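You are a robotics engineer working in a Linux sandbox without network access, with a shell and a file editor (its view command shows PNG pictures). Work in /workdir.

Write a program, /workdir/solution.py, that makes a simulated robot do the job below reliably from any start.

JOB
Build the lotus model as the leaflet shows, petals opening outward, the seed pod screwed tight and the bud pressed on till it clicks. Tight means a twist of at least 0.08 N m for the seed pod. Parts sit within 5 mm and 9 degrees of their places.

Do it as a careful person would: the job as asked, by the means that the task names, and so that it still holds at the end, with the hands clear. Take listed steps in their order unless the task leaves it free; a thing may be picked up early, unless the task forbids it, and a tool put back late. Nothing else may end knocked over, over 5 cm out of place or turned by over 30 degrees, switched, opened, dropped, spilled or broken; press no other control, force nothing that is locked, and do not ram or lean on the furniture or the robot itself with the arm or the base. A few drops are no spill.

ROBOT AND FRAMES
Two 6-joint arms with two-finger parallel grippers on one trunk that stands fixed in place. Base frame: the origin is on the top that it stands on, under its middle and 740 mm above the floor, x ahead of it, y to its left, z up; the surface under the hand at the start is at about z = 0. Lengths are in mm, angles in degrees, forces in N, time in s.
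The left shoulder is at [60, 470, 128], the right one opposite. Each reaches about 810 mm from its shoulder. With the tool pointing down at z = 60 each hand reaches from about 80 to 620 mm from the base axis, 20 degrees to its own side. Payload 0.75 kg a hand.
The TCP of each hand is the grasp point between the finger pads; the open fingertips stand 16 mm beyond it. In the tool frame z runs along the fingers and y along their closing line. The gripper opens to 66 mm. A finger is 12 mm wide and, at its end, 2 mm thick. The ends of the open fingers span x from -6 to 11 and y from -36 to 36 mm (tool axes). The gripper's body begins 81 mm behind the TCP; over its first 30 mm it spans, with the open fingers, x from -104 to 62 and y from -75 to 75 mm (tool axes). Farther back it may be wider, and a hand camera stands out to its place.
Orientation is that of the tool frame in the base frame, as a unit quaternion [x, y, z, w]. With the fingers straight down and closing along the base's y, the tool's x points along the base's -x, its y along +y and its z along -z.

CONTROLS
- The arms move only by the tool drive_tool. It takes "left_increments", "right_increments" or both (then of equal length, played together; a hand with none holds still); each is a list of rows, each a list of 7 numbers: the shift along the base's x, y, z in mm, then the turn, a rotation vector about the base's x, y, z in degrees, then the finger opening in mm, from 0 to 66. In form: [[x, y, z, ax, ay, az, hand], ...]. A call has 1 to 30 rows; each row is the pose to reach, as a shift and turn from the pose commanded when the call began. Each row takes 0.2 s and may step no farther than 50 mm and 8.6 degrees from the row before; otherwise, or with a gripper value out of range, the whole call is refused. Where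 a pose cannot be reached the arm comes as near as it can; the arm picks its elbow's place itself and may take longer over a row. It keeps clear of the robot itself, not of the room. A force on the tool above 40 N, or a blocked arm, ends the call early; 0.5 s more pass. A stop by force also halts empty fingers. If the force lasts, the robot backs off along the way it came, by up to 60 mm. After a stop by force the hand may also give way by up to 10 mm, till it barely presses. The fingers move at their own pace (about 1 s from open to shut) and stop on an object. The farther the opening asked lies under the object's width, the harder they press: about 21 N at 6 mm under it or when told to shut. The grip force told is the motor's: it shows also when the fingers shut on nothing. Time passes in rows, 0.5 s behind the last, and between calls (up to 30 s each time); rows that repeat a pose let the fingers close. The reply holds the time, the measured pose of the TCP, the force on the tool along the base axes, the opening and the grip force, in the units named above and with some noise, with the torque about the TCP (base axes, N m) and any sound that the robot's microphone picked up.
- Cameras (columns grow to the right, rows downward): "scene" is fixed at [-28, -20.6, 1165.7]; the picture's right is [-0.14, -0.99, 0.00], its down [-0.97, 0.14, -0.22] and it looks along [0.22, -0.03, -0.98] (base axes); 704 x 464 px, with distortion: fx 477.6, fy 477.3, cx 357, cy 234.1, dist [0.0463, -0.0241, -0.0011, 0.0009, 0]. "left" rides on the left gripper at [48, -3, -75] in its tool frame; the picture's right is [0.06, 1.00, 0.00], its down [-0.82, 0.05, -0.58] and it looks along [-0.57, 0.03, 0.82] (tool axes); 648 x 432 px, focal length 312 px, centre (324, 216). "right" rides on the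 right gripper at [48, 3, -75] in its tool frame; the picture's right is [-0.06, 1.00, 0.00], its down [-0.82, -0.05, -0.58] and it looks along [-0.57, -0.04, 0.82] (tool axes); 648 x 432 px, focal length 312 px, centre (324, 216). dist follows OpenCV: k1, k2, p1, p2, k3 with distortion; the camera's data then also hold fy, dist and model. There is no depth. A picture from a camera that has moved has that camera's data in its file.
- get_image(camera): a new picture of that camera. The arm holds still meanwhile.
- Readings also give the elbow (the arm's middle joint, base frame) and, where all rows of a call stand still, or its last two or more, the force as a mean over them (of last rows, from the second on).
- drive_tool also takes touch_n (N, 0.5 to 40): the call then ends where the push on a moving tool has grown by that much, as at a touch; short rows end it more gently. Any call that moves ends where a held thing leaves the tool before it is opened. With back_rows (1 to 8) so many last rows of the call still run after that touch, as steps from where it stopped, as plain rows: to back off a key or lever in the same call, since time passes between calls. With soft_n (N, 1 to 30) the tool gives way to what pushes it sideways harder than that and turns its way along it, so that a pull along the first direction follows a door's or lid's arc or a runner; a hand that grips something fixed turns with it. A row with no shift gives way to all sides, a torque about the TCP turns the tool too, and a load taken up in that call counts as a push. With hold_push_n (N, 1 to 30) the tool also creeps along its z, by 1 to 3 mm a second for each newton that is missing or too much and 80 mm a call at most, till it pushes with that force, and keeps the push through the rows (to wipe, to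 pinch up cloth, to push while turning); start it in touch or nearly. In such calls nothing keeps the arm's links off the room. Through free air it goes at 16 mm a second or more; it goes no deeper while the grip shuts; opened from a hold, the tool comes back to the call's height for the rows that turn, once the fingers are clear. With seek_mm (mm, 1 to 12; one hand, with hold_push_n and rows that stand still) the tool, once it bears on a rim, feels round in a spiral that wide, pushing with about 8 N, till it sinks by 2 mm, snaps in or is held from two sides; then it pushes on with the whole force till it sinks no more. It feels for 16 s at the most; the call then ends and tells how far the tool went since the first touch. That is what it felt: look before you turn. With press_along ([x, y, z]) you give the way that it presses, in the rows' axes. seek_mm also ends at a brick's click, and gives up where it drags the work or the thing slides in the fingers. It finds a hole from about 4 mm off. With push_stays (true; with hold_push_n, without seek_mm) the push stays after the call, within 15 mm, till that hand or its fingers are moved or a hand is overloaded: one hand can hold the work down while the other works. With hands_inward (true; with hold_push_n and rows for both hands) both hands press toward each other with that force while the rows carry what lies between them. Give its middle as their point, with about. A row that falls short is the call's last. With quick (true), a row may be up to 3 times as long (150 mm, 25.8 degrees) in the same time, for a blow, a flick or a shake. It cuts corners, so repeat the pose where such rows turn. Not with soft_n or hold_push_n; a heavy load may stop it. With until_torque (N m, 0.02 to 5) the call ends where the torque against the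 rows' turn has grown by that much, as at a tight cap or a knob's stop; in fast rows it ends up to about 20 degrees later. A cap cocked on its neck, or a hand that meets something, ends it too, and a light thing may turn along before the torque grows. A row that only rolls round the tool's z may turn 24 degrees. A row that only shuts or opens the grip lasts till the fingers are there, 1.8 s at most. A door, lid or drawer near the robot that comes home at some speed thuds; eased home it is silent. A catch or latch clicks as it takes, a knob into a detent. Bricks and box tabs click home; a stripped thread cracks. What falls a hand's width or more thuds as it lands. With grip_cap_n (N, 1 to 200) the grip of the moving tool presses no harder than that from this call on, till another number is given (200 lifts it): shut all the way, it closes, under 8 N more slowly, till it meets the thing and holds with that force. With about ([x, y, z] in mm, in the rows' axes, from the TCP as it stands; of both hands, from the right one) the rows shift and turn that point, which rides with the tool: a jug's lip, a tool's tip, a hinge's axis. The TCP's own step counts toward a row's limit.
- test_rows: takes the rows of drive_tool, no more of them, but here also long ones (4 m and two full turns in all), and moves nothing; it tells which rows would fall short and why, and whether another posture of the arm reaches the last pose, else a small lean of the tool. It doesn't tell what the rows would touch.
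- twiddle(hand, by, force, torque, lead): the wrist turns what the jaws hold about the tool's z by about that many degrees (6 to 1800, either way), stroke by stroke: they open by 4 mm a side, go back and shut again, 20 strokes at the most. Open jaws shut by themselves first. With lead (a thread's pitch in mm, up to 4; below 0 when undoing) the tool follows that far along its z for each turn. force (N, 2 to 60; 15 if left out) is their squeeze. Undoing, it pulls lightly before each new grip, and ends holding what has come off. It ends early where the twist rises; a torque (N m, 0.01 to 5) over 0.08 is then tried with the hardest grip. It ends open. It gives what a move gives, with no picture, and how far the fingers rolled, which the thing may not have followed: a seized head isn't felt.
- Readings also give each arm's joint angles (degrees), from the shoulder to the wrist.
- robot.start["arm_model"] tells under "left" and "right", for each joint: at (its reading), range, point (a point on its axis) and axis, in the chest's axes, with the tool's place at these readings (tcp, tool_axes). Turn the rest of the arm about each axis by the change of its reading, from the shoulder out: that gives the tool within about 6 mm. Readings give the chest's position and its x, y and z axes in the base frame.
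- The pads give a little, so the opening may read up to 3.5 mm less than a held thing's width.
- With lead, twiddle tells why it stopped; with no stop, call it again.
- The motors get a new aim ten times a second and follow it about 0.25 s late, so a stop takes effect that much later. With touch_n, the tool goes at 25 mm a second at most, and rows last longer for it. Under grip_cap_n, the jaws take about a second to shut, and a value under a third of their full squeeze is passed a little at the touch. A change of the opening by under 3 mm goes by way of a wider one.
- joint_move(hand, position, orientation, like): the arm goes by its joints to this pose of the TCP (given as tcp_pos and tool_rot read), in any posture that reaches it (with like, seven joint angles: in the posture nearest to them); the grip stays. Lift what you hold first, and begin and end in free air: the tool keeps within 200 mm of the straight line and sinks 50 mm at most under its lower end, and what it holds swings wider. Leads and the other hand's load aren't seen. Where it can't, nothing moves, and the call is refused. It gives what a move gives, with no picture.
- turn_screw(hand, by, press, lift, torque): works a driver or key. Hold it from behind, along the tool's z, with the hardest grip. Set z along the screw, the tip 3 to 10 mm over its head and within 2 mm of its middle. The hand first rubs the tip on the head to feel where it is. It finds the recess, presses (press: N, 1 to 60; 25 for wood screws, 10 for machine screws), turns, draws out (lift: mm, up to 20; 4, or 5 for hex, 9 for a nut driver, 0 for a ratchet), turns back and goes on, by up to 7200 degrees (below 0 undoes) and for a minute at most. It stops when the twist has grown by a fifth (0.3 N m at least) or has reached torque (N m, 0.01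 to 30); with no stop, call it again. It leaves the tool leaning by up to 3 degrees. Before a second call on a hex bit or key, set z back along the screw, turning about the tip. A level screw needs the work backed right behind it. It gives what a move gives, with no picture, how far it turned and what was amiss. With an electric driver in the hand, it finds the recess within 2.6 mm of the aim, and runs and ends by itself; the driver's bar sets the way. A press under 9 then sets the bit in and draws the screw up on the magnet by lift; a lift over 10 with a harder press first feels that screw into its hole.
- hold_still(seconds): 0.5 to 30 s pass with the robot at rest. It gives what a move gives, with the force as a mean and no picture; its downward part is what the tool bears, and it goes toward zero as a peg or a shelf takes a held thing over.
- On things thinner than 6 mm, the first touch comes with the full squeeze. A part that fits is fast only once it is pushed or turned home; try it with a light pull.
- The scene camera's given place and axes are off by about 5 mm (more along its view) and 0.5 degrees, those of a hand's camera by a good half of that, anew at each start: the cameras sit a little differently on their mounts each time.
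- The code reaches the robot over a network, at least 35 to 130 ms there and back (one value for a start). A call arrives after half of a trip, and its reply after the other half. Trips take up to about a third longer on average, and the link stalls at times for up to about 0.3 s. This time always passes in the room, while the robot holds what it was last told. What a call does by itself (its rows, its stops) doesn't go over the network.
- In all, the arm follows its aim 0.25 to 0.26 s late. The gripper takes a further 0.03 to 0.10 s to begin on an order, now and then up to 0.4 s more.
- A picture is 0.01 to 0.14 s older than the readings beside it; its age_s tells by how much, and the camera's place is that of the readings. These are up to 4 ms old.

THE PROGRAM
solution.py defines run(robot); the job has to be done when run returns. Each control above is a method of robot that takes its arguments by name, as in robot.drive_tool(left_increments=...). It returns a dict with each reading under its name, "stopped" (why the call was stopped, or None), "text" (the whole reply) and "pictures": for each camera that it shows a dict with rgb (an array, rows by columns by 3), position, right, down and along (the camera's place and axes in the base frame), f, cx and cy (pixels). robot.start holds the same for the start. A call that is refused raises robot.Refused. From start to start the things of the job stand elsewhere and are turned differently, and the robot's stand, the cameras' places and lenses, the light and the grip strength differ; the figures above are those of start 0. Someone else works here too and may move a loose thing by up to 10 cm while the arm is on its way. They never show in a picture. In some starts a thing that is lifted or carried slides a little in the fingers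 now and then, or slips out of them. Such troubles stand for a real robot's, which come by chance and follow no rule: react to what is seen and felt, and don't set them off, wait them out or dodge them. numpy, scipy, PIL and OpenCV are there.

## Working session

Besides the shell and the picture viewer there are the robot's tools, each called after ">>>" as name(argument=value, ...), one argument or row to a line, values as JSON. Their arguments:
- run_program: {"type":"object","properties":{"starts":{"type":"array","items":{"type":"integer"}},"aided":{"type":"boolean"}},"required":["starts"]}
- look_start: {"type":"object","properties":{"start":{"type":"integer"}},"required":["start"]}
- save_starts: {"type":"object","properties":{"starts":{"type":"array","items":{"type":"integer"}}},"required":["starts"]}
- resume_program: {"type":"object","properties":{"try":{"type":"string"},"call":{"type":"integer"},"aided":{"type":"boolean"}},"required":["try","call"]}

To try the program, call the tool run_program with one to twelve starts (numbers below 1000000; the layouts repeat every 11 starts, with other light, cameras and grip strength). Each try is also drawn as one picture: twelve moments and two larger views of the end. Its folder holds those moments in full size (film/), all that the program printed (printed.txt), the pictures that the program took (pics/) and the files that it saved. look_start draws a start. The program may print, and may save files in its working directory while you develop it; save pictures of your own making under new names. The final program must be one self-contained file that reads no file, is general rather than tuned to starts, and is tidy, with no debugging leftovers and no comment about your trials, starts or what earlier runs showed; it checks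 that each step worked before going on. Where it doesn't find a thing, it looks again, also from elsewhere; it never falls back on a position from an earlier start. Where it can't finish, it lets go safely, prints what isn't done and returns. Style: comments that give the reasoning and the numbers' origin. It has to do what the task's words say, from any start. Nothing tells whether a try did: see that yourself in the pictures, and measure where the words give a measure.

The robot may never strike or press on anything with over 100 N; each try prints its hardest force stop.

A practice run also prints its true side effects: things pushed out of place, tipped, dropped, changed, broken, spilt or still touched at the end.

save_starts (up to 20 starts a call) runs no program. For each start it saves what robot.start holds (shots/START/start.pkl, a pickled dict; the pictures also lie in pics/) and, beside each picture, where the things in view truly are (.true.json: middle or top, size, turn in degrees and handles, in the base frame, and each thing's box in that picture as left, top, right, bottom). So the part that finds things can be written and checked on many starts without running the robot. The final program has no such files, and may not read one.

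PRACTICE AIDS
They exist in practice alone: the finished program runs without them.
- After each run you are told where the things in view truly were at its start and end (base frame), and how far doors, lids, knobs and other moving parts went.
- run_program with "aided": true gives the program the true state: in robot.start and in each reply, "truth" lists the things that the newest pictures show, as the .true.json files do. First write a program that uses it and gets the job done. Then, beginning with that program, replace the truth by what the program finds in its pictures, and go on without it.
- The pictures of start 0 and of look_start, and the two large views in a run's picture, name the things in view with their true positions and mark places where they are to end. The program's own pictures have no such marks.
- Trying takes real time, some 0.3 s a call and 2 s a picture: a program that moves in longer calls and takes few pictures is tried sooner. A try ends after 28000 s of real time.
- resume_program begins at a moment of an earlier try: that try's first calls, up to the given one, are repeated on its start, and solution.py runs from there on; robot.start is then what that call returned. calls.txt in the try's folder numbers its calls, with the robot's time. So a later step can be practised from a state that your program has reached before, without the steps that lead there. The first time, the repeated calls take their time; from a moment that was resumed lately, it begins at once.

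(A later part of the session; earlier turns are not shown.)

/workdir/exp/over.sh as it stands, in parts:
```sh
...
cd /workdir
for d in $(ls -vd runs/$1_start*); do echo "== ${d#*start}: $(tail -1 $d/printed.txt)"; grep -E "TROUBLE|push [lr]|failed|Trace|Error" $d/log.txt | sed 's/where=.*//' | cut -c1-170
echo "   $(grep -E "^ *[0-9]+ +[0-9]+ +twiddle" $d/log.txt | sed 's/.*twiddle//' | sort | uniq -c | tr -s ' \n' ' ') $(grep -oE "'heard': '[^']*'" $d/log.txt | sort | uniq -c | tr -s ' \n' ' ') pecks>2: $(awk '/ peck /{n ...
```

```bash
cd /workdir/exp; d=../runs/028_start136/dv; python3 mont.py $d/0152_sight_ring_r.jpg $d/0168_sight_ring_r.jpg $d/0234_sight_ring_r.jpg $d/0240_sight_ring_r.jpg $d/0246_sight_ring_l.jpg $d/0277_sight_ring_r.jpg -o /workdir/v/a.png -c 2 -s 0.6; awk '$1>=275 && $1<=310' ../runs/028_start136/log.txt | sed 's/np.float64//g; s/where=.*//' | cut -c1-170 | head -20; sed -n '/^class Grasp/,/^def hands_clear/p' ../src/70_grasps.py; grep -n '"ring"' ../src/45_parts.py
```

```text
 275   464   gripped round 1 -90 0 opening=23.7 width=24.4
 277   466   sight ring [(0.63), (0.63), (0.58), (0.6), (0.6), (0.48), (0.36), (0.61), (0.63), (0.61), (0.58), (0.34), (0.44), (0.33), (0.54)] moved=[-0.3 -0.1  2.2 -4.9 
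 277   466 next right fit=inf relay=5.67 grasp=round 0 0 0 at=[ 220. -100.  150.]
 280   471   sight ring [(0.64), (0.64), (0.61), (0.62), (0.6), (0.64), (0.44), (0.53), (0.61), (0.6), (0.61), (0.41), (0.53), (0.35), (0.57)] moved=[-0.5  0.6  0.7 -1.7 
 283   477   sight ring [(0.63), (0.61)] moved=[ 0.9  1.   0.9 -0.5 -0.9 -0.6]
 285   480   at grasp 0.48 [-0.5  -0.29  0.47 -0.12  0.16  0.2 ]
 287   483   gripped round 0 0 0 opening=32.3 width=35.6
 291   486   sight ring [(0.65), (0.66), (0.63), (0.63), (0.63), (0.64), (0.63), (0.62), (0.62), (0.62), (0.63), (0.28), (0.09), (0.2), (0.1)] moved=[-0.   0.1  0.5  0.3 
 291   486 next left fit=0.07 relay=inf grasp=None at=None
 293   495 lookout [ 80.48   5.67 104.71 -56.33  46.46  84.81] drag=[0. 0. 0.]
 297   500   watch 0.81 0.53 foot=[ 1.52 -1.53 42.45] held=[ 0.8 -0.3 -0.6 -0.1  1.1 -0.6] base=[ 0.7 -0.3  0.9  0.8] shift=[ 0.5 -0.2 -0.6]
 297   500   model 0.75 moved=1.49
 297   500   sight ring [(0.56), (0.57), (0.54), (0.54), (0.38), (0.54), (0.54), (0.52), (0.53), (0.52), (0.54), (0.28), (0.21), (0.26), (0.18)] moved=[ 0.1 -0.1  0.2  0.
 297   500   watch 0.56 0.80 0.53 foot=[ 1.89 -1.45 42.28] held=[ 0.  -0.1 -0.   0.1 -0.   0.8] base=[ 0.2 -0.2 -0.1 -0.2] shift=[-0.1 -0.2 -0.3]
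 300   504   sight ring [(0.53), (0.55), (0.5), (0.5)] moved=[-0.3 -0.3 -0.1 -0.2 -0.   0.4]
 300   504   watch 0.54 0.80 0.62 foot=[-0.16  0.17 23.5 ] held=[-0.  -0.   0.1 -0.1  0.   0.2] base=[-0.4  0.1  0.  -0.2] shift=[ 0.9  0.  -0.6]
 301   507   peck 0 [0. 0.] felt=[-0.37  0.09  9.76]
 303   507   sight ring [(0.54), (0.53), (0.5), (0.5)] moved=[ 0.3  0.  -0.1  0.4  0.1  1.7]
 303   507   watch 0.52 0.76 0.68 foot=[-0.21 -0.07  9.49] held=[-0.1 -0.   0.1 -0.1 -0.   0. ] base=[ 0.1  0.2  0.3 -0.3] shift=[ 0.4 -0.3 -0.8]
 306   510   sight ring [(0.58), (0.57), (0.54), (0.54)] moved=[-0.2 -0.2  0.3  0.2 -0.2 -0. ]
class Grasp:
    """The tool's pose in a part's frame, with the part's width there and the opening to come in with.

    The fingers point `along`, shut along `closing` and reach `down` past the `point`, with `spare` mm to each side.
    `cost` rates the hold itself; `fitting` rates it for putting the part into the model, None if unfit.
    The hand may come in turned by `askew`, a rotation vector; the part then squares up as the fingers shut.
    Grasps of one name differ only by the part's symmetry.
    """

    def __init__(self, name, point, along, closing, down, bite, width, spare, cost, fitting=None, middle=3.1,
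                 askew=(0, 0, 0)):
        rot = spin(askew) @ np.c_[np.cross(closing, along), closing, along]
        down = down @ rot
        # The fingertips end at z = 16 and span x = -2 to 8.2; their leading corner passes the point by `bite`.
        lead = np.clip(down[0] / 0.2, -1, 1)
        inward = np.array([-0.6 * lead, 0, -0.8])
        self.tool = pose(point, rot) @ pose(inward * bite / (inward @ down) - [middle + 5.1 * lead, 0, 16])
        self.name, self.point, self.closing, self.cost, self.fitting = name, point, closing, cost, fitting
        self.width, self.opening = width, min(66, round(width + 2 * spare))


# Where a turned part can be held: the height on it, its width there, the bite, and the least and the
# greatest lean of the tool from straight down the part's axis.  The first place serves for fitting it.
NECKS = {"leaf": [(54.5, 17.3, 5, 0, 45), (22, 7.8, 6, 90, 150)],
         "stem": [(102.5, 15.8, 6, 0, 45), (45, 12.4, 7, 75, 135)],
         "ring": [(19, 35.6, 12, 0, 30), (6, 24.4, 6, 60, 180)],
         "pod": [(26, 31.7, 8, 0, 135), (4, 19.3, 5, 90, 180)],
         "stalk": [(124, 9.8, 8, 0, 105), (70, 9.8, 6, 60, 120), (14, 9.8, 6, 75, 180)],
         "bud": [(28.5, 33.2, 8, 0, 135), (4.5, 16.9, 5, 90, 180)]}
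# Leans in which a part can be fitted, from, best, to.  A lean above zero lowers the camera, so that it sees
# under the part; the pod is turned about the tool's axis and so has to be held right on it.
FITTING_LEANS = {"leaf": (-30, 0, 45), "stem": (-30, 10, 45), "ring": (-15, 5, 30), "pod": (0, 0, 0),
                 "stalk": (0, 25, 30), "bud": (0, 35, 75)}


def round_grasps(kind):
    low, best, high = FITTING_LEANS[kind]
    for k, (height, width, bite, least, most) in enumerate(NECKS[kind]):
        for lean, yaw in itertools.product(range(-165, 181, 15), range(0, 360, 15)):
            if least <= abs(lean) <= most:
                along = flat(yaw) * math.sin(lean * RAD) - Z * math.cos(lean * RAD)
                down = unit(along - Z) if abs(lean) <= 45 else along
                fitting = ((lean - best) / 30) ** 2 if k == 0 and low <= lean <= high else None
                name = "round %d %d %d" % (k, lean, yaw % 60 * (kind == "stem"))
                cost, middle = k + 0.3 * abs(math.sin(2 * lean * RAD)), 0 if (kind, lean) == ("pod", 0) else 3.1
                yield Grasp(name, Z * height, along, flat(yaw + 90), down, bite, width, 6.5, cost, fitting, middle)


def width_grasps(blade):
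    """Across the width of a lying petal.

    A grip askew is still within the pads' friction, and lets the hand lean aside where room or reach is short.
    It needs a good bite, though: from the very fingertips the petal would be flicked away.
    """
    for (share, skew), side in itertools.product(((0.45, 0), (0.55, 0), (0.65, 0), (0.55, 22), (0.55, -22)), (1, -1)):
        rim, normal = blade.cut(share, [1])
        middle, closing = rim[0] * [1, 0, 1] - normal * blade.THICK / 2, spin(normal * skew) @ Y
        width = 2 * rim[0, 1] / math.cos(skew * RAD)
        for lean, face, bite in itertools.product(range(-45, 46, 15), (1, -1), (4.8, 8.5) if skew else (3.2, 4.8, 8.5)):
            along = -face * normal * math.cos(lean * RAD) - np.cross(closing, normal) * math.sin(lean * RAD)
            name = "across %.2f %d %d %d %d %.0f" % (share, skew, side, lean, face, bite)
            cost = (lean / 40) ** 2 + 10 / bite - 1 + 5 * abs(share - 0.55) + abs(skew) / 9
            yield Grasp(name, middle, along, side * closing, -face * normal, bite, width, 6, cost)


def tab_grasps(blade):
    """Across the tab of a lying petal."""
    for lean, side, face, bite, roll, skew in itertools.product(range(-45, 61, 15), (1, -1), (1, -1), (2.5, 5),
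                                                                (0, 18, -18), (0, 22, -22)):
        along = face * X * math.cos(lean * RAD) + Z * math.sin(lean * RAD)
        hidden = side == face           # the blade then lies behind the fingers, as the camera sees it
        name = "tab %d %d %d %.0f %d %d" % (side, lean, face, bite, roll, skew)
        cost = 0.5 + (lean / 45) ** 2 + 5 / bite + (abs(roll) + abs(skew)) / 14 + hidden
        yield Grasp(name, Z * 10, along, side * Y, along, bite, blade.TAB_WIDE, 5.5 + abs(skew) / 11, cost,
                    askew=roll * np.cross(Y, along) + skew * along)


def rim_grasps(blade):
    """By the upper rim of a petal that stands on its side."""
    for share, edge in itertools.product((0.4, 0.55, 0.7), (1, -1)):
        (rim, within), _ = blade.cut(share, [edge, 0.7 * edge])
        inward = unit(within - rim)
        lengthwise = unit(blade.cut(share + 0.03, [edge])[0][0] - blade.cut(share - 0.03, [edge])[0][0])
        normal = edge * np.cross(inward, unit(lengthwise - inward * (lengthwise @ inward)))
        point = rim + 3 * inward - normal * blade.THICK / 2
        for lean, steep, side in itertools.product((-30, -15, 0, 15, 30), (0, 10), (1, -1)):
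            name, cost = "rim %.2f %d %d %d %d" % (share, edge, side, lean, steep), 2 + (lean / 40) ** 2 + steep / 8
            yield Grasp(name, point, spin(normal * lean) @ inward, side * normal, inward, 3, 3, 4.5, cost,
                        askew=np.cross(normal, inward) * steep)


def end_grasps(blade):
    """By the end of the tab, which serves to turn a petal round between the hands."""
    for lean, yaw in itertools.product((-40, 0, 40), range(0, 360, 90)):
        along = Z * math.cos(lean * RAD) + flat(yaw + 90) * math.sin(lean * RAD)
        width, cost = blade.TAB_WIDE if yaw % 180 else blade.TAB_THICK, (lean / 50) ** 2 + 0.3 * bool(yaw % 180)
        yield Grasp("end %d %d" % (yaw, lean), Z * 6, along, flat(yaw), along, 4.5, width, 6.5, cost)


def flat_grasps(blade):
    """Flat near the tip, for fitting: only so do the fingers keep off the neighbours and the camera see the slot."""
    face, normal = blade.cut(0.7, [0])
    point = face[0] - normal * blade.THICK / 2
    for lean, side in itertools.product(range(-60, 61, 15), (1, -1)):
        along = Y * math.sin(lean * RAD) - np.cross(Y, normal) * math.cos(lean * RAD)
        yield Grasp("flat %d %d" % (side, lean), point, along, side * normal, along, 6, 3, 6.5, 0.5, (lean / 35) ** 2)


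def blade_grasps(kind):
    for family in (width_grasps, tab_grasps, rim_grasps, end_grasps, flat_grasps):
        yield from family(BLADES[kind])


@functools.lru_cache(None)
def grasps(kind):
    """All the ways to hold a part in which the open hand stays off it."""
    found, clear = list(round_grasps(kind) if kind in NECKS else blade_grasps(kind)), {}
    for grasp in found:
        if grasp.name not in clear:
            balls = hand_balls(grasp.opening)
            gaps = gaps_to(SHAPES[kind], np.eye(4), apply(grasp.tool, balls[:, :3]), balls[:, 3], 5)
            clear[grasp.name] = gaps.min() > 0.8
    return [grasp for grasp in found if clear[grasp.name]]


def hands_clear(between, opening, other_opening, margin=4):
72:    "ring": Shape([lathe([(8.4, 0), (12.2, 0), (12.2, 12.3), (17.8, 23.7), (15.8, 23.7), (11.7, 14.3), (8.4, 14.3),
89:NAMES = {"base": "base", "leaf": "leaf", "stem": "flower stem", "ring": "stamen ring", "pod": "seed pod",
```

View /workdir/v/a.png

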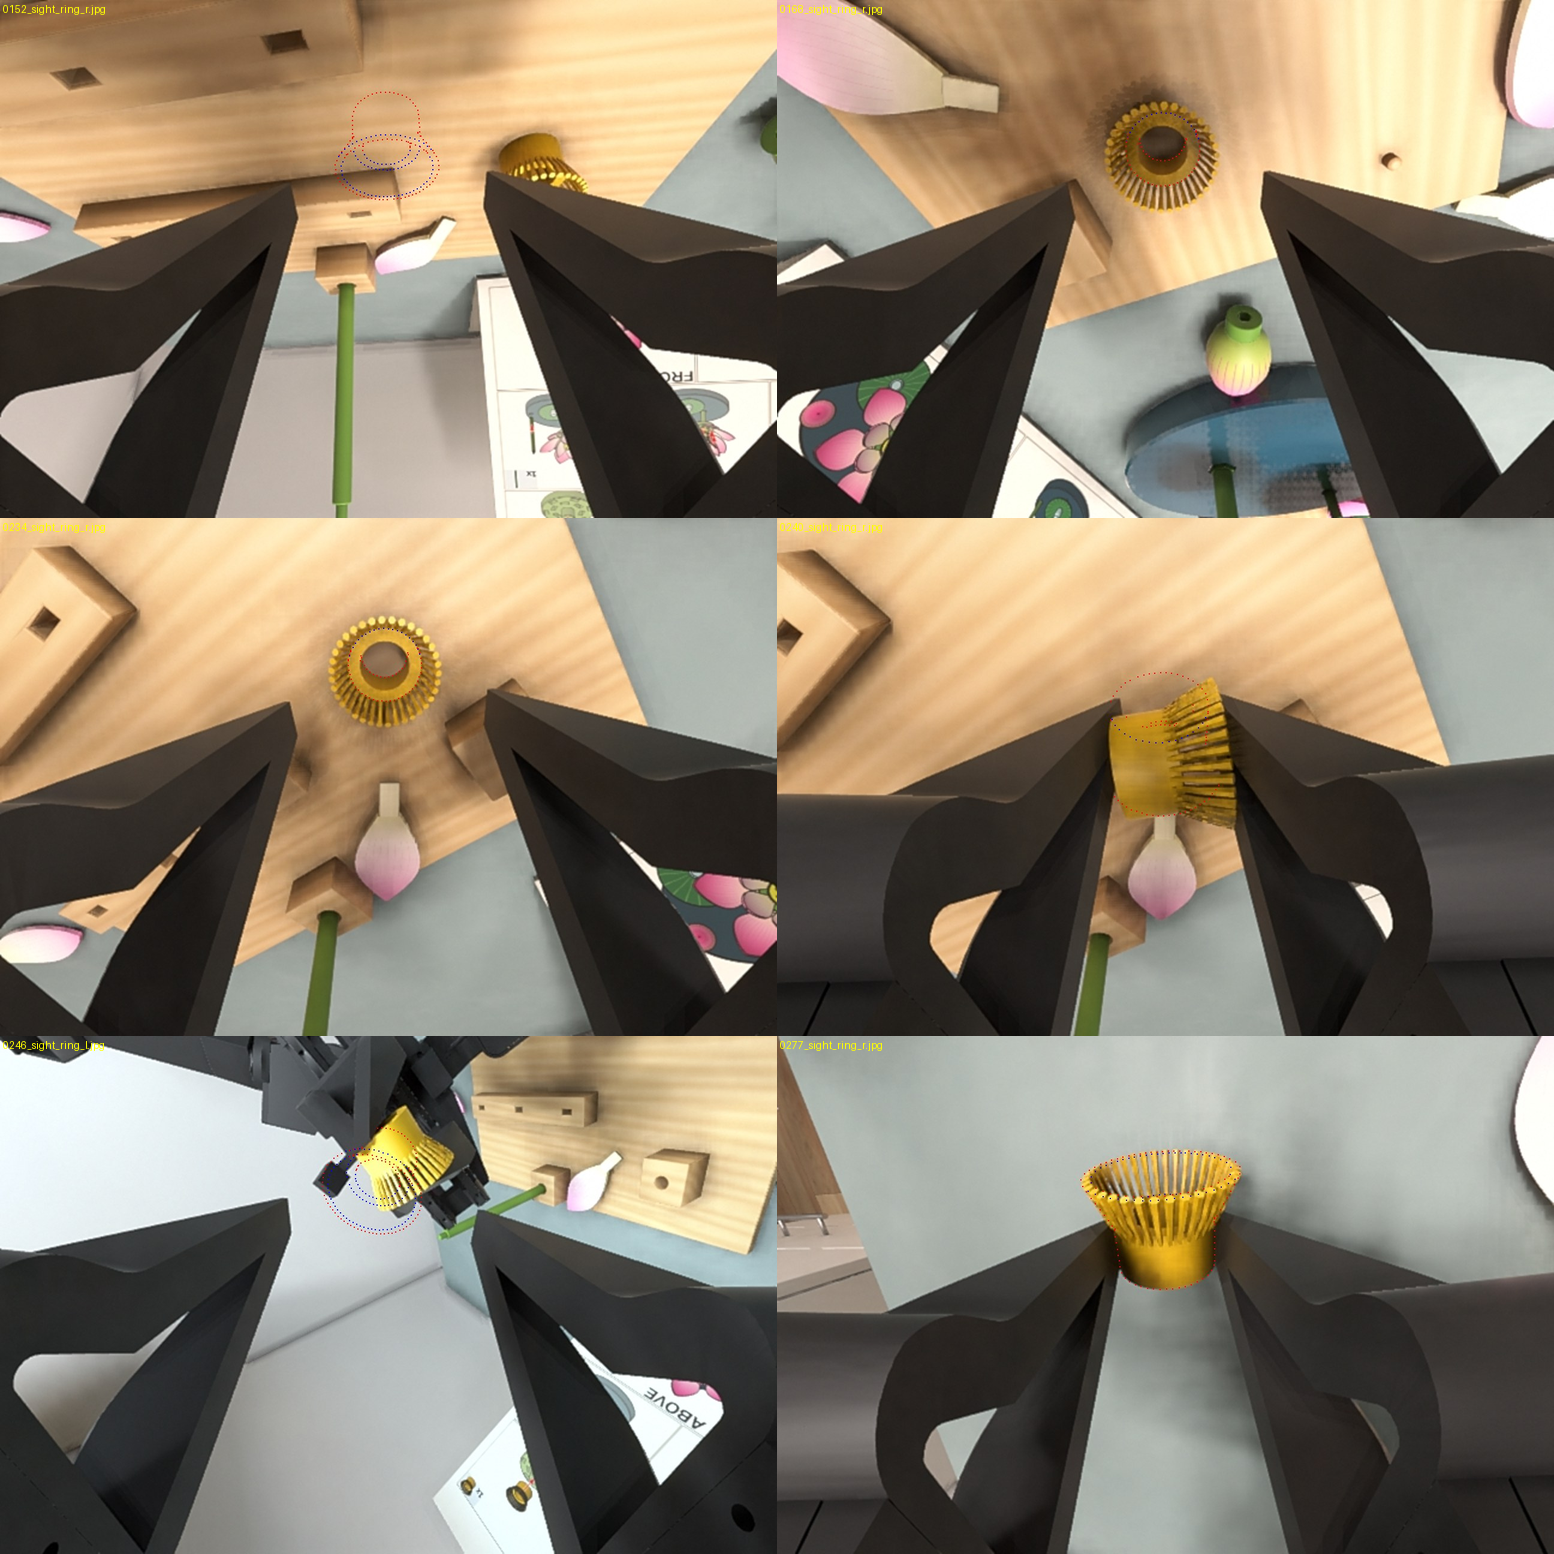

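```bash
cd /workdir; cat src/55_finding.py; sed -n '/^SHAPES/,$p' src/45_parts.py | head -50
```

```text
# ---------------------------------------------------------------- finding things

CELL = 4.0                              # mm; a stalk is two cells thick
VOTERS = ("petal", "green", "yellow", "blue", "wood")
# Tilts about its own y in which a part comes to rest: standing, lying or upside down.
RESTS = {"base": (0,), "leaf": (0, 48, 159), "stem": (0, 72, 146), "stalk": (0, 90), "ring": (0, 30, 60, 180),
         "pod": (0, 73, 180), "bud": (0, 65, 90), "large": (42, 22, 60, 0, -140), "small": (67, 48, 86, 0, -115),
         "left tray": (0,), "right tray": (0,)}
FIXTURES = ["left tray", "right tray", "base"]     # these stand level on the table; a part may lie on them
LEDGES = {"base": BASE_TOP, "leaf": 52, "stem": 88}        # the heights in the model on which a fallen part may lie
YAWS = {"base": range(0, 360, 10), "left tray": (0,), "right tray": (0,)}
CONVINCING = 0.63                       # a like part, such as the other size of petal, shares up to 0.6 of a contour


class Votes:
    """For each cell of a box, the share of the pictures that show each colour in its direction."""

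    def __init__(self, views, low, high, known):
        self.low = np.array(low, float)
        size = np.ceil((high - self.low) / CELL).astype(int) + 1
        sums = np.zeros((size[2], size[1], size[0], len(VOTERS) + 1), np.float32)
        for view in views:
            *shares, dark = colours(view, cv2.pyrDown(view.rgb), VOTERS + ("dark",))
            clear = (1 - dark) * self.uncovered(view, [thing for thing in known if not self.beneath(thing)])
            layers = np.dstack([share * clear for share in shares] + [clear]).astype(np.float32)
            lens = np.array([[view.f / 2, 0, view.centre[0] / 2], [0, view.f / 2, view.centre[1] / 2], [0, 0, 1]])
            lens = lens @ view.camera[:3, :3].T
            for k in range(size[2]):
                flat_map = lens @ np.c_[X * CELL, Y * CELL, self.low + Z * k * CELL - view.eye]
                by_x, by_y, first = flat_map[2]
                ahead = np.add.outer(by_y * np.arange(size[1]), by_x * np.arange(size[0])) + first
                near = ((ahead > 40) * (250 / np.maximum(ahead, 200)) ** 2).astype(np.float32)      # near counts more
                sums[k] += near[..., None] * cv2.warpPerspective(layers, flat_map, (size[0], size[1]),
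                                                                 flags=cv2.INTER_LINEAR | cv2.WARP_INVERSE_MAP)
        self.shares = (sums[..., :-1] / (sums[..., -1:] + 0.3)).transpose(3, 2, 1, 0)

    def beneath(self, thing):
        """Whether a part in this box may lie on the thing, which is then mere background."""
        return "tray" in thing.kind or self.low[2] >= LEDGES.get(thing.kind, np.inf)

    @staticmethod
    def uncovered(view, known):
        """Where the picture, at half its size, shows neither the fingers nor a part already found."""
        mask = np.ones(((view.rgb.shape[0] + 1) // 2, (view.rgb.shape[1] + 1) // 2), np.uint8)
        for shape, where in blockers(view, known):
            corners = apply(where, shape.corners)
            corners = corners[((corners - view.eye) @ view.camera[:3, 2]).min(1) > 5]
            for quad in np.clip(view.project(corners) / 2, -9999, 9999).round().astype(np.int32):
                cv2.fillConvexPoly(mask, quad, 0)
        return cv2.erode(mask, np.ones((3, 3), np.uint8))

    def of(self, kind):
        return np.minimum(sum(self.shares[VOTERS.index(name)] for name in PAINT[kind]), 1)

    def cells(self, points):
        return tuple(np.clip(np.rint((points[..., k] - self.low[k]) / CELL).astype(int), 0, count - 1)
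                     for k, count in enumerate(self.shares.shape[1:]))

    def erase(self, thing):
        """Takes back the votes that a part accounts for: its own cells and the blur above and below them."""
        mask = np.zeros(self.shares.shape[1:], bool)
        mask[self.cells(apply(thing.pose, thing.shape.skin(3)[0]))] = True
        mask = ndimage.maximum_filter(mask, (3, 3, 11))
        for name in PAINT[thing.kind]:
            self.shares[VOTERS.index(name)][mask] = 0


@functools.lru_cache(None)
def stencils(kind, tilt):
    """For a part resting at this tilt, at each yaw: its pose, points on it and points round it, about its middle."""
    shape, rot = SHAPES[kind], spin(Y * tilt)
    points, normals = shape.skin(max(3.0, shape.radius / 12))
    on = (points - shape.centre) @ rot.T
    lift = -on[:, 2].min() * Z
    if kind in BLADES:
        points, normals, on = (each[points[:, 2] > CREAM] for each in (points, normals, on))
    ways = unit(np.array([flat(angle) for angle in range(0, 360, 12)]) / np.ptp(on, axis=0))      # evenly, if long too
    around = on[(on @ ways.T).argmax(0)] + 9 * ways
    on = on[(normals @ rot[2] > -0.2) & (~shape.hides(rot[2] * 900, points + 2 * rot[2]) | (kind == "stalk"))]
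    on = on[np.linspace(0, len(on) - 1, 60).astype(int)]
    yaws = YAWS.get(kind, (0,) if tilt in (0, 180) and kind not in BLADES else range(0, 360, 15))
    turns = [spin(Z * yaw) for yaw in yaws]
    return (np.array([pose(lift - turn @ rot @ shape.centre, turn @ rot) for turn in turns]),
            np.array([on @ turn.T + lift for turn in turns]), np.array([around @ turn.T + lift for turn in turns]))


def guesses(votes, kind, spot):
    """For each way to rest, the poses near a spot in which the part best fills its colour's votes, with scores."""
    share, floor, wide, chosen = votes.of(kind), votes.low[2], min(SHAPES[kind].radius / 2.5, 28), []
    for tilt in RESTS[kind]:
        frames, on, around = stencils(kind, tilt)
        places = np.tile(np.r_[spot[:2], floor + 4], (len(frames), 1))
        for step in (wide, wide, wide / 2.2, wide / 5):
            tried = places[:, None] + [(x * step, y * step, z) for x in (-1, 0, 1) for y in (-1, 0, 1) for z in (-4, 4)]
            tried[..., 2] = np.clip(tried[..., 2], floor, 0 if kind in FIXTURES else floor + 26)
            values = (share[votes.cells(tried[:, :, None] + on[:, None])].mean(2)
                      - 0.7 * share[votes.cells(tried[:, :, None] + around[:, None])].mean(2))
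            places, scores = tried[np.arange(len(frames)), values.argmax(1)], values.max(1)
        opposite = np.where(frames[:, :2, 1] @ frames[scores.argmax(), :2, 1] < -0.5, scores, -1)
        for k in {scores.argmax(), opposite.argmax() if opposite.max() > 0 else scores.argmax()}:
            chosen.append((scores[k] + 0.04 * (tilt == RESTS[kind][0]), kind, shifted(frames[k], places[k])))
    return sorted(chosen, key=lambda guess: -guess[0])[:6]


def credit(thing):
    """How far to believe a fitted pose: its support, less for sinking into the table or floating above the rails."""
    lowest = apply(thing.pose, thing.shape.corners)[..., 2].min()
    return thing.support - 0.03 * max(0, -3 - lowest) - 0.1 * (lowest > 28)


def contest(options, views, known):
    """Fits rival poses round by round, each time dropping the worse ones; returns the winner."""
    widest, spread = ((20, 14), [15, 15, 3, 1, 1, 15]) if options[0].kind in FIXTURES else ((), [10, 10, 6, 12, 12, 20])
    for rounds, count, kept in ((widest + COARSE[:2], 3, 7), (COARSE[2:4], 4, 3), (FINE, 7, 1)):
        shown = best_views(views, options[0], known, count)
        for thing in options:
            fit({thing: spread}, shown, known, rounds)
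        options = sorted(options, key=lambda thing: -credit(thing))[:kept]
        DEBUG_FIND('    options', *['%s %.2f' % (thing.kind, credit(thing)) for thing in options])
        options = [thing for thing in options if credit(thing) >= credit(options[0]) - 0.2]
    return options[0]


def identify(votes, kinds, spot, views, known):
    """The parts that the pictures bear out at a spot: a convincing one, or else the best pose of each kind."""
    options = sorted((guess for kind in kinds for guess in guesses(votes, kind, spot)), key=lambda guess: -guess[0])
    options, rivals = [guess for guess in options if guess[0] > max(0.2, 0.6 * options[0][0])], []
    while options and not any(credit(thing) > CONVINCING for thing in rivals):
        winner = contest([Thing(kind, where) for _, kind, where in options], views, known)
        rivals.append(settle_doubts(winner, views, known))
        options = [guess for guess in options if guess[1] != rivals[-1].kind]
    return rivals


def settle_doubts(thing, views, known):
    """Tries the poses that only details tell from this one: the base's ends, the stem's slots, a flat part's faces."""
    changes = {"base": [turned(Z, 180)], "stem": [turned(Z, 20), turned(Z, 40)],
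               "stalk": [pose(Z * -8), pose(Z * 8)], "leaf": [pose(Z * 100) @ turned(X, 180)]}.get(thing.kind, [])
    if thing.kind == "bud":             # its round body tells little of its tilt: it may well stand upright
        changes = [inverse(thing.pose) @ pose(thing.middle - Z * height) for height in (30, 35)]
    if "tray" in thing.kind and thing.support < 0.55:
        changes = [pose(flat(angle) * 24) for angle in range(0, 360, 60)]
    if thing.kind in BLADES:
        spine = BLADES[thing.kind].spine
        along, middle = unit(spine[-1] - spine[10]), spine[50] * 0.4 + (spine[0] + spine[-1]) * 0.3
        changes = [pose(middle) @ turned(along, 180) @ pose(-middle)]
        if thing.support < 0.75:
            changes += [pose(along * 10), pose(along * -10),
                        pose(middle) @ turned(np.cross(along, Y), 180) @ pose(-middle)]
    rivals = [Thing(thing.kind, thing.pose @ change) for change in changes]
    return contest([thing] + rivals, views, known) if rivals else thing


def search(wanted, views, known, low, high):
    """Looks within a box for the wanted kinds (a list, with repeats); returns the things found."""
    votes, wanted, found = Votes(views, low, high, known), list(wanted), []

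    def accept(candidates, shares, least):
        for thing, cell in sorted(candidates, key=lambda candidate: -credit(candidate[0])):
            twice = any(other.kind == thing.kind and norm(other.middle - thing.middle) < 15 for other in known + found)
            if thing.kind in wanted and credit(thing) > least and shares[cell] > 0.1 and not twice:
                found.append(thing)
                wanted.remove(thing.kind)
                votes.erase(thing)
                shares[cell] = 0

    for colour in ("wood", "blue", "green", "yellow", "petal"):
        shares, kinds = votes.shares[VOTERS.index(colour)], {kind for kind in wanted if PAINT[kind][0] == colour}
        if not kinds:
            continue
        blur = min(SHAPES[kind].radius if kind != "stalk" else 10 for kind in kinds) / 3.5 / CELL
        strength = ndimage.gaussian_filter(shares[..., :8 if colour != "green" else None], (blur, blur, 1.5))
        heat = strength.max(2)
        peaks = np.argwhere((heat == ndimage.maximum_filter(heat, 2 * round(2 * blur) + 3)) & (heat > 0.25))
        candidates = []                 # the doubtful ones wait, as their kind may fit better at another spot
        for peak in sorted(map(tuple, peaks), key=lambda each: -heat[each])[:len(wanted) + 8]:
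            cell = (*peak, strength[peak].argmax())
            if kinds & set(wanted) and shares[cell] > 0.1:
                DEBUG_FIND('  spot', colour, votes.low + np.multiply(cell, CELL), heat[peak])
                spot = votes.low + np.multiply(cell, CELL)
                rivals = identify(votes, sorted(kinds & set(wanted)), spot, views, known + found)
                candidates += [(thing, cell) for thing in rivals]
                accept(candidates, shares, CONVINCING)
        accept(candidates, shares, 0.42)
    return found


def find_leaflet(points, views):
    """Most of the raised features lie on the leaflet's print, which leans back by 30 degrees."""
    points = points[points[:, 2] > 35]
    best = np.zeros(0, bool)
    for yaw in np.arange(-30, 30, 0.5):
        depth = points @ flat(yaw) - points[:, 2] * math.tan(30 * RAD)
        on = abs(depth - np.median(depth)) < 3
        if on.sum() > best.sum():
            best, turn, foot = on, yaw, np.median(depth)
    if best.sum() < 40:
        raise Failed("the leaflet was not found")
    side = np.percentile(points[best] @ flat(turn + 90), [1, 99]).mean()
    leaflet = Thing("leaflet", turned(Z, turn) @ pose((foot, side, 0)))
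    fit({leaflet: [1, 15, 1, 0.2, 0.2, 0.5]}, best_views(views, leaflet, [], 8), [], (16, 12) + COARSE[:4])
    return leaflet
SHAPES = {
    "base": Shape([lathe([(0, 0), (100, 0), (100, 23.6), (97.6, BASE_TOP), (0, BASE_TOP)], 64, squash=0.76)],
                  [circle(HOLES["stem"], 9.76, 6, BASE_TOP), circle(HOLES["leaf"], 5.5, 16, BASE_TOP),
                   circle(HOLES["stalk"], 6.7, 16, BASE_TOP)]),
    "leaf": Shape([lathe([(0, 0), (3.9, 0), (3.9, 43), (44.4, 49.2), (44.4, 50.9), (8.66, 46.5), (8.66, 58.1),
                          (7.5, 61.6), (4.3, 65.1), (0, 66.2)], 40)], back=-Z),
    "stem": Shape([lathe([(0, 0), (7.9, 0), (7.9, 21.8), (0, 21.8)], 6),
                   lathe([(6.2, 21.8), (6.2, 79.6), (29.3, 79.6), (32.9, 83.2), (32.9, 92.7), (31.9, HUB_TOP),
                          (7.9, HUB_TOP), (7.9, 106.7), (6.9, POST_TOP), (2.75, POST_TOP), (2.75, 114.8),
                          (1.9, STUD_TOP), (0, STUD_TOP)], 40)],
                  [apply(slot, SLOT_MOUTH) for slots in SLOTS.values() for slot in slots]),
    "ring": Shape([lathe([(8.4, 0), (12.2, 0), (12.2, 12.3), (17.8, 23.7), (15.8, 23.7), (11.7, 14.3), (8.4, 14.3),
                          (8.4, 0)], 24)]),
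    "pod": Shape([lathe([(0, 0), (9.65, 0), (9.65, 8), (15.85, 20.8), (15.85, 30.6), (14.75, 31.7), (0, 31.7)], 24)]),
    "stalk": Shape([lathe([(0, 0), (4.9, 0), (4.9, STALK_SHOULDER), (2.95, STALK_SHOULDER), (2.95, 142),
                           (1.95, STALK_TOP), (0, STALK_TOP)], 16)]),
    "bud": Shape([lathe([(0, 0), (8.45, 0), (8.45, 9.1), (14, 15.1), (16.6, 25.5), (16.5, 32), (14.6, 38.1),
                         (12.5, 44.1), (8.7, 50.1), (5.1, 55.1), (0, 60.4)], 24)]),
    "large": BLADES["large"].shape(), "small": BLADES["small"].shape(),
    # The trays carry two slotted rails and blocks with a hole; the leaflet leans back by 30 degrees.
    "left tray": Shape([block(0, 0, 220, 300, 0, 8), block(-85, 41.5, 24, 188, 8, 24), block(15, 41.5, 24, 188, 8, 24),
                        block(60.5, -112, 32, 32, 8, 30)], blocky=True),
    "right tray": Shape([block(0, 0, 220, 300, 0, 8), block(-70, -55, 24, 156, 8, 24), block(15, -55, 24, 156, 8, 24),
                         block(62, 98, 32, 32, 8, 30), block(88, -20, 32, 32, 8, 30)], blocky=True),
    "leaflet": Shape([prism([(0, 0, 190, -210, 210), (267, 154, 157, -210, 210)])]),
    # The robot's own fixed parts: the room round an arm's foot that it keeps a hand out of, and the camera's pole.
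    "foot": Shape([lathe([(0, 0), (108, 0), (113, 35), (114, 85), (57, 87), (57, 152), (0, 152)], 24)]),
    "pole": Shape([lathe([(0, 0), (58, 0), (58, 25), (40, 45), (40, 700), (0, 700)], 12)])}
NAMES = {"base": "base", "leaf": "leaf", "stem": "flower stem", "ring": "stamen ring", "pod": "seed pod",
         "large": "large petal", "small": "small petal", "stalk": "bud stalk", "bud": "bud"}
FINGERTIPS = np.array([3.0, 0, 12])        # the middle of the patch that holds, in the tool frame


def finger_cut(z):
    """A finger's cut at this height in the tool frame: x from, x to, how far its pad falls back, its thickness."""
    back = 16 - z
    thick = np.interp(back, (0, 24, 46, 68, 82), (1.7, 10, 17.5, 21, 24))
    return -2 - 0.32 * back, 8.2 + 0.28 * back, 0.09 * back, thick


@functools.lru_cache(None)
def fingers(opening):
    """The two fingers in the tool frame: they taper to 10 x 1.7 mm, and their pads toe in by 5 degrees."""
    cuts = [(z, *finger_cut(z)) for z in (-66, -52, -30, -8, 16)]
    rings = prism([(z, low, high, opening / 2 + pad, opening / 2 + pad + thick) for z, low, high, pad, thick in cuts])
    return Shape([rings, (rings * [1, -1, 1])[:, ::-1]])
```

```bash
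cd /workdir; ls; wc -l src/*; cat src/75_plan.py
```

```text
build.py
dev.py
exp
pics
runs
shots
solution.py
src
start0
v
    38 src/00_head.py
    77 src/10_geometry.py
   319 src/20_arm.py
   219 src/30_calib.py
   115 src/40_shape.py
   106 src/45_parts.py
   239 src/50_seeing.py
   204 src/55_finding.py
   268 src/60_room.py
   135 src/70_grasps.py
   217 src/75_plan.py
   433 src/80_hands.py
   283 src/90_job.py
  2653 total


# ---------------------------------------------------------------- planning

class Joint:
    """How a part goes into the model: what carries it, its seats there, and the way that its foot takes.

    `mouth` is the foot's height above the seat where it enters, and `bite` the depth from which it is surely in.
    The way's points are given from the mouth, and kept in the seat's frame.
    """

    def __init__(self, carrier, seats, mouth, way=((0, 0, 24), (0, 0, 6)), bite=2.2):
        self.carrier, self.seats, self.mouth, self.bite = carrier, seats, mouth, bite
        self.way = [np.add(point, Z * mouth) for point in way]


HOLE_DEPTH, SLOT_DEPTH = 19.6, 12      # as far as the parts go in
IN_HOLE = {kind: pose((*at, BASE_TOP - HOLE_DEPTH)) for kind, at in HOLES.items()}
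IN_SLOTS = {kind: [slot @ pose(Z * -SLOT_DEPTH) for slot in slots] for kind, slots in SLOTS.items()}
JOINTS = {"leaf": Joint("base", [IN_HOLE["leaf"]], HOLE_DEPTH, bite=3),
          "stem": Joint("base", [IN_HOLE["stem"] @ turned(Z, 60 * k) for k in range(6)], HOLE_DEPTH),
          "ring": Joint("stem", [pose(Z * HUB_TOP)], POST_TOP - HUB_TOP, [(0, 0, 28), (0, 0, 6)]),
          # The thread stops the pod 1.7 mm in.
          "pod": Joint("stem", [pose(Z * POST_TOP)], STUD_TOP - POST_TOP, bite=0.8),
          "large": Joint("stem", IN_SLOTS["large"], SLOT_DEPTH, [(6, 0, 24), (0, 0, 6)]),
          # The stamens overhang the inner slots, so a small petal comes in aslant.
          "small": Joint("stem", IN_SLOTS["small"], SLOT_DEPTH, [(10, 0, 28), (3.5, 0, 6)]),
          "stalk": Joint("base", [IN_HOLE["stalk"]], HOLE_DEPTH, bite=3),
          "bud": Joint("stalk", [pose(Z * STALK_SHOULDER)], STALK_TOP - STALK_SHOULDER)}
STAND_OFF, LIFT = 48, 30               # how far back a hand waits and looks; how far a part is lifted straight up
HANDOVER = 5                           # the cost of passing a part on: like that of two joints at their limits
# Where the hands may meet: within easy reach of both, and high enough for a part to hang clear of the trays.
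MEETING_TURNS = np.array([spin(Z * yaw) @ spin(X * tilt) @ spin(Y * roll)
                          for yaw in (0, -30, 30) for tilt in (0, -25, 25) for roll in range(0, 360, 30)])
MEETING_PLACES = np.array(list(itertools.product((220, 310, 400), (-200, -100, 0, 100, 200), (150, 240))), float)


class Planner:
    """Finds the chain of grasps that takes one kind of part from where it is into the model."""

    def __init__(self, room, kind):
        self.room, self.kind, self.joint, self.grasps = room, kind, JOINTS[kind], grasps(kind)
        self.carrier = room.the(self.joint.carrier)
        taken = [thing.pose[:2, 3] for thing in room.things if thing.kind == kind and thing.holder is self.carrier]
        seats = [seat for seat in self.joint.seats if all(norm(seat[:2, 3] - at) > 7 for at in taken)]
        spins = range(0, 360, 15) if kind in NECKS and kind != "stem" else (0,)
        self.seats = np.array([seat @ turned(Z, yaw) for seat in seats for yaw in spins])
        self.rated = {}
        # A part that stands askew in its seat is out of the way by the time it is fitted anew.
        self.astray = [thing for thing in room.things
                       if thing.kind == kind and not thing.holder and thing.middle[2] > 30]

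    def fittings(self, arm, held, grasp):
        """The cost of each free seat for this arm, with the part at the pose `held` in its hand."""
        if grasp.fitting is None:
            return np.full(len(self.seats), np.inf)
        places, back = self.carrier.place() @ self.seats, inverse(held)
        costs = grasp.fitting + self.room.postures(arm, places @ back, grasp.opening - 3, skip=self.astray, margin=1.0)
        for k in np.flatnonzero(np.isfinite(costs)):
            above = places[k] @ pose(self.joint.way[0]) @ back
            costs[k] += self.room.postures(arm, [above], grasp.width, (self.kind, held), self.astray)[0] / 2
        return costs

    def best_seat(self, arm, held, grasp):
        """The easiest seat from which the hand also gets out again, with its cost."""
        costs = self.fittings(arm, held, grasp)
        for k in np.argsort(costs)[:np.isfinite(costs).sum()]:
            joints = arm.joints_for(self.carrier.place() @ self.seats[k] @ inverse(held))
            if self.room.way_out(arm, joints, grasp.opening - 3, STAND_OFF, self.astray, 0.5):
                return costs[k], self.seats[k]
        return np.inf, None

    def finish_cost(self, arm, grasp):
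        """The cost of fitting the part as it is held by this grasp."""
        if (arm, grasp.name) not in self.rated:
            self.rated[arm, grasp.name] = self.best_seat(arm, inverse(grasp.tool), grasp)[0]
        return self.rated[arm, grasp.name]

    def meeting(self, giver, held, hold, grasp):
        """Where the giver can offer the part for this grasp of the other hand: (cost, the giver's joint angles)."""
        taker, between = self.room.partner(giver), held @ grasp.tool
        # The line from wrist to wrist is laid about along the line from shoulder to shoulder.
        across = unit(Z - between[:3, 2])
        aside = unit(np.cross(across, between[:3, 2] + 0.01 * X + 0.02 * Y))
        tools = np.tile(np.eye(4), (len(MEETING_PLACES), len(MEETING_TURNS), 1, 1))
        level = np.array([giver.side * aside, -giver.side * across, -np.cross(aside, across)])
        tools[..., :3, :3] = MEETING_TURNS @ level
        tools[..., :3, 3] = MEETING_PLACES[:, None]
        tools = tools.reshape(-1, 4, 4)
        ours, theirs = giver.joints_for(tools), taker.joints_for(tools @ between)
        waiting = taker.joints_for(tools @ between @ pose(Z * -STAND_OFF))
        leaving = giver.joints_for(tools @ pose(Z * -STAND_OFF))
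        over_model = ramp(np.linalg.norm(tools[:, :2, 3] - self.room.the("base").middle[:2], axis=1), 190, 110)
        costs = (strain(ours) + strain(theirs) + strain(waiting) / 2 + strain(leaving) / 2
                 + np.nan_to_num(abs(ours - giver.joints).max(1) + abs(theirs[:, 5])) / 200 + tools[:, 2, 3] / 300
                 + over_model)
        best = np.argsort(costs)[:min(60, np.isfinite(costs).sum())]
        for arm, joints, opening, load in ((giver, ours, hold.opening, (self.kind, held)),
                                           (taker, theirs, grasp.opening, None), (taker, waiting, grasp.opening, None)):
            if len(best):
                best = best[self.room.clearance(arm, joints[best], opening, load) > 18]
        return (costs[best[0]] / 2, ours[best[0]]) if len(best) else (np.inf, None)

    def relay(self, giver, held, hold, further=2):
        """The best next handover: (cost to the end, the other hand's grasp, the giver's joint angles).

        If the other hand can't fit the part, it holds it for the giver to take anew, so many `further` times at most.
        """
        taker, best = self.room.partner(giver), (np.inf, None, None)
        fitting = [(HANDOVER + grasp.cost + self.finish_cost(taker, grasp), grasp, False) for grasp in self.grasps]
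        passing = [(2 * HANDOVER + grasp.cost, grasp, True) for grasp in self.grasps if further]
        tries = 0
        for cost, grasp, again in sorted(fitting + passing, key=lambda option: option[0]):
            if cost + 2 >= best[0] or tries > (6 if best[1] else 30):
                break
            if hands_clear(held @ grasp.tool, hold.opening, grasp.opening):
                if again:
                    cost += self.relay_cost(taker, grasp, further - 1) - HANDOVER
                if cost < best[0]:
                    tries += 1
                    extra, joints = self.meeting(giver, held, hold, grasp)
                    best = min(best, (cost + extra, grasp, joints), key=lambda option: option[0])
        return best

    def relay_cost(self, arm, grasp, further=2):
        if (arm, grasp.name, further) not in self.rated:
            self.rated[arm, grasp.name, further] = self.relay(arm, inverse(grasp.tool), grasp, further)[0]
        return self.rated[arm, grasp.name, further]

    def picks(self, arm, thing, skip, margin):
        """The grasps by which this arm can take the part up, with their costs."""
        found = []
        for opening in sorted({grasp.opening for grasp in self.grasps}):
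            group = [grasp for grasp in self.grasps if grasp.opening == opening]
            tools = thing.place() @ np.array([grasp.tool for grasp in group])
            costs = self.room.postures(arm, tools, opening, skip=skip, margin=margin)
            for failed in self.room.mishaps:
                alike = ramp(np.einsum("nij,ij->n", tools[:, :3, :3], failed[:3, :3]), 2.6, 3)      # within 35 degrees
                costs += (1.5 + 4 * alike) * (np.linalg.norm(tools[:, :3, 3] - failed[:3, 3], axis=1) < 30)
            tools[:, 2, 3] += LIFT
            costs += strain(arm.joints_for(tools)) / 2
            found += [(cost + grasp.cost, grasp) for cost, grasp in zip(costs, group) if np.isfinite(cost)]
        return found

    def first_step(self, things):
        """Which of these parts to take up, and how: (arm, part, grasp, what the fingers may brush), or None."""
        light = [thing for thing in self.room.things if thing.kind in BLADES and thing.holder is None]
        # Petals that lie on the model go first, and large ones near the flower too, before it spreads over them.
        near = (160, 220) if self.kind == "large" else (80, 110)
        later = {thing: 8 * ramp(norm((thing.middle - self.carrier.middle)[:2]), *near) for thing in things}
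        for brushed, margin in (([], 0.8), (light, -1.0)):
            options = []
            for arm in self.room.arms:
                partner = self.room.partner(arm)
                passed = min(min(self.finish_cost(each, grasp) for grasp in self.grasps) + count * HANDOVER
                             for each, count in ((partner, 1), (arm, 2)))
                for thing in things:
                    for cost, grasp in self.picks(arm, thing, [thing] + brushed, margin):
                        cost += later[thing]
                        options.append((cost + min(self.finish_cost(arm, grasp), passed), cost, arm, thing, grasp))
            # Handovers are slow to plan, so the options are tried in the order of the least that they can cost.
            best, relayed = (np.inf, None), set()
            for hope, cost, arm, thing, grasp in sorted(options, key=lambda option: option[0]):
                if hope + 2.5 >= best[0] or len(relayed) > (4 if best[1] and self.kind in BLADES else 40):
                    break
                joints = arm.joints_for(thing.place() @ grasp.tool)
                if self.room.way_out(arm, joints, grasp.opening, STAND_OFF, brushed, margin):
                    onward = self.finish_cost(arm, grasp)
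                    if onward > HANDOVER + 3:
                        onward = min(onward, self.relay_cost(arm, grasp))
                        relayed.add((arm, grasp.name))
                    best = min(best, (cost + onward, (arm, thing, grasp, brushed)), key=lambda option: option[0])
            if best[1]:
                DEBUG('plan', best[1][0].name, best[1][1].middle.round(), best[1][2].name, cost=best[0], brushed=len(brushed))
                return best[1]
        return None

    def better_places(self, petal):
        """Shifts over the table that meet nothing and leave the petal easy to take, the best first."""
        room, points, rated = self.room, apply(petal.pose, petal.shape.skin(5)[0]), []
        others = np.vstack([apply(each.place(), each.shape.skin(6)[0]) for each in room.things if each is not petal])
        others = cKDTree(others[(others[:, 2] > points[:, 2].min() + 3) & (others[:, 2] < points[:, 2].max() + 5), :2])
        for length, angle in itertools.product((25, 50, 75), range(0, 360, 30)):
            shift = length * flat(angle)
            crowded = [(others.query((points + shift * share)[:, :2])[0] < 5).sum()
                       for share in np.linspace(0, 1, length // 5)]
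            if max(crowded) <= 1.15 * crowded[0] + 1:       # pushed against a tray, it would take the tray along
                there = Thing(petal.kind, shifted(petal.pose, shift))
                costs = sorted(cost for arm in room.arms for cost, _ in self.picks(arm, there, [petal], 0.8))
                if costs:
                    rated.append((np.mean((costs + [15] * 12)[:12]) + length / 50, shift))
        return [shift for _, shift in sorted(rated, key=lambda option: option[0])]

    def way_to_push(self, petals):
        """How to push one of these petals to a better place: (arm, petal, the shut fingers' start, their shift)."""
        room = self.room
        turns = [hand_pose(0 * X, *angles)[:3, :3]
                 for angles in itertools.product(range(0, 360, 30), (0, 20, 40), range(0, 360, 45))]
        for petal in petals:
            points, back = apply(petal.pose, petal.shape.skin(3)[0]), inverse(petal.pose)
            middle = np.r_[points[:, :2].mean(0), points[:, 2].min() + 3]
            for shift, run_up, arm in itertools.product(self.better_places(petal)[:14], (4, 12), room.arms):
                way = unit(shift)
                behind = ((middle - points[abs((points - middle) @ np.cross(Z, way)) < 7]) @ way).max()
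                start, shift = apply(back, middle - way * (behind + 6 + run_up)), shift + way * run_up
                touches = [Grasp("push", start, turn[:, 2], turn[:, 1], -back[:3, 2], 0, 0, 1, 0)
                           for turn in back[:3, :3] @ turns]
                tools = petal.pose @ np.array([touch.tool for touch in touches])
                costs = room.postures(arm, tools, 2) + room.chance.random(len(tools))
                for share in np.linspace(0.2, 1, 5) if np.isfinite(costs).any() else ():
                    costs += room.postures(arm, pose(shift * share) @ tools, 2, skip=[petal], margin=3.5) / 3
                for k in np.argsort(costs)[:min(12, np.isfinite(costs).sum())]:
                    if all(room.way_out(arm, arm.joints_for(shifted(tools[k], by)), 2, STAND_OFF, skip)
                           for by, skip in ((0 * X, []), (shift, [petal]))):
                        DEBUG('push', arm.name, petal.middle.round(), shift.round(), cost=costs[k], lean=angle_between(tools[k][:3, 2], -Z))
                        return arm, petal, touches[k], shift
        return None
```

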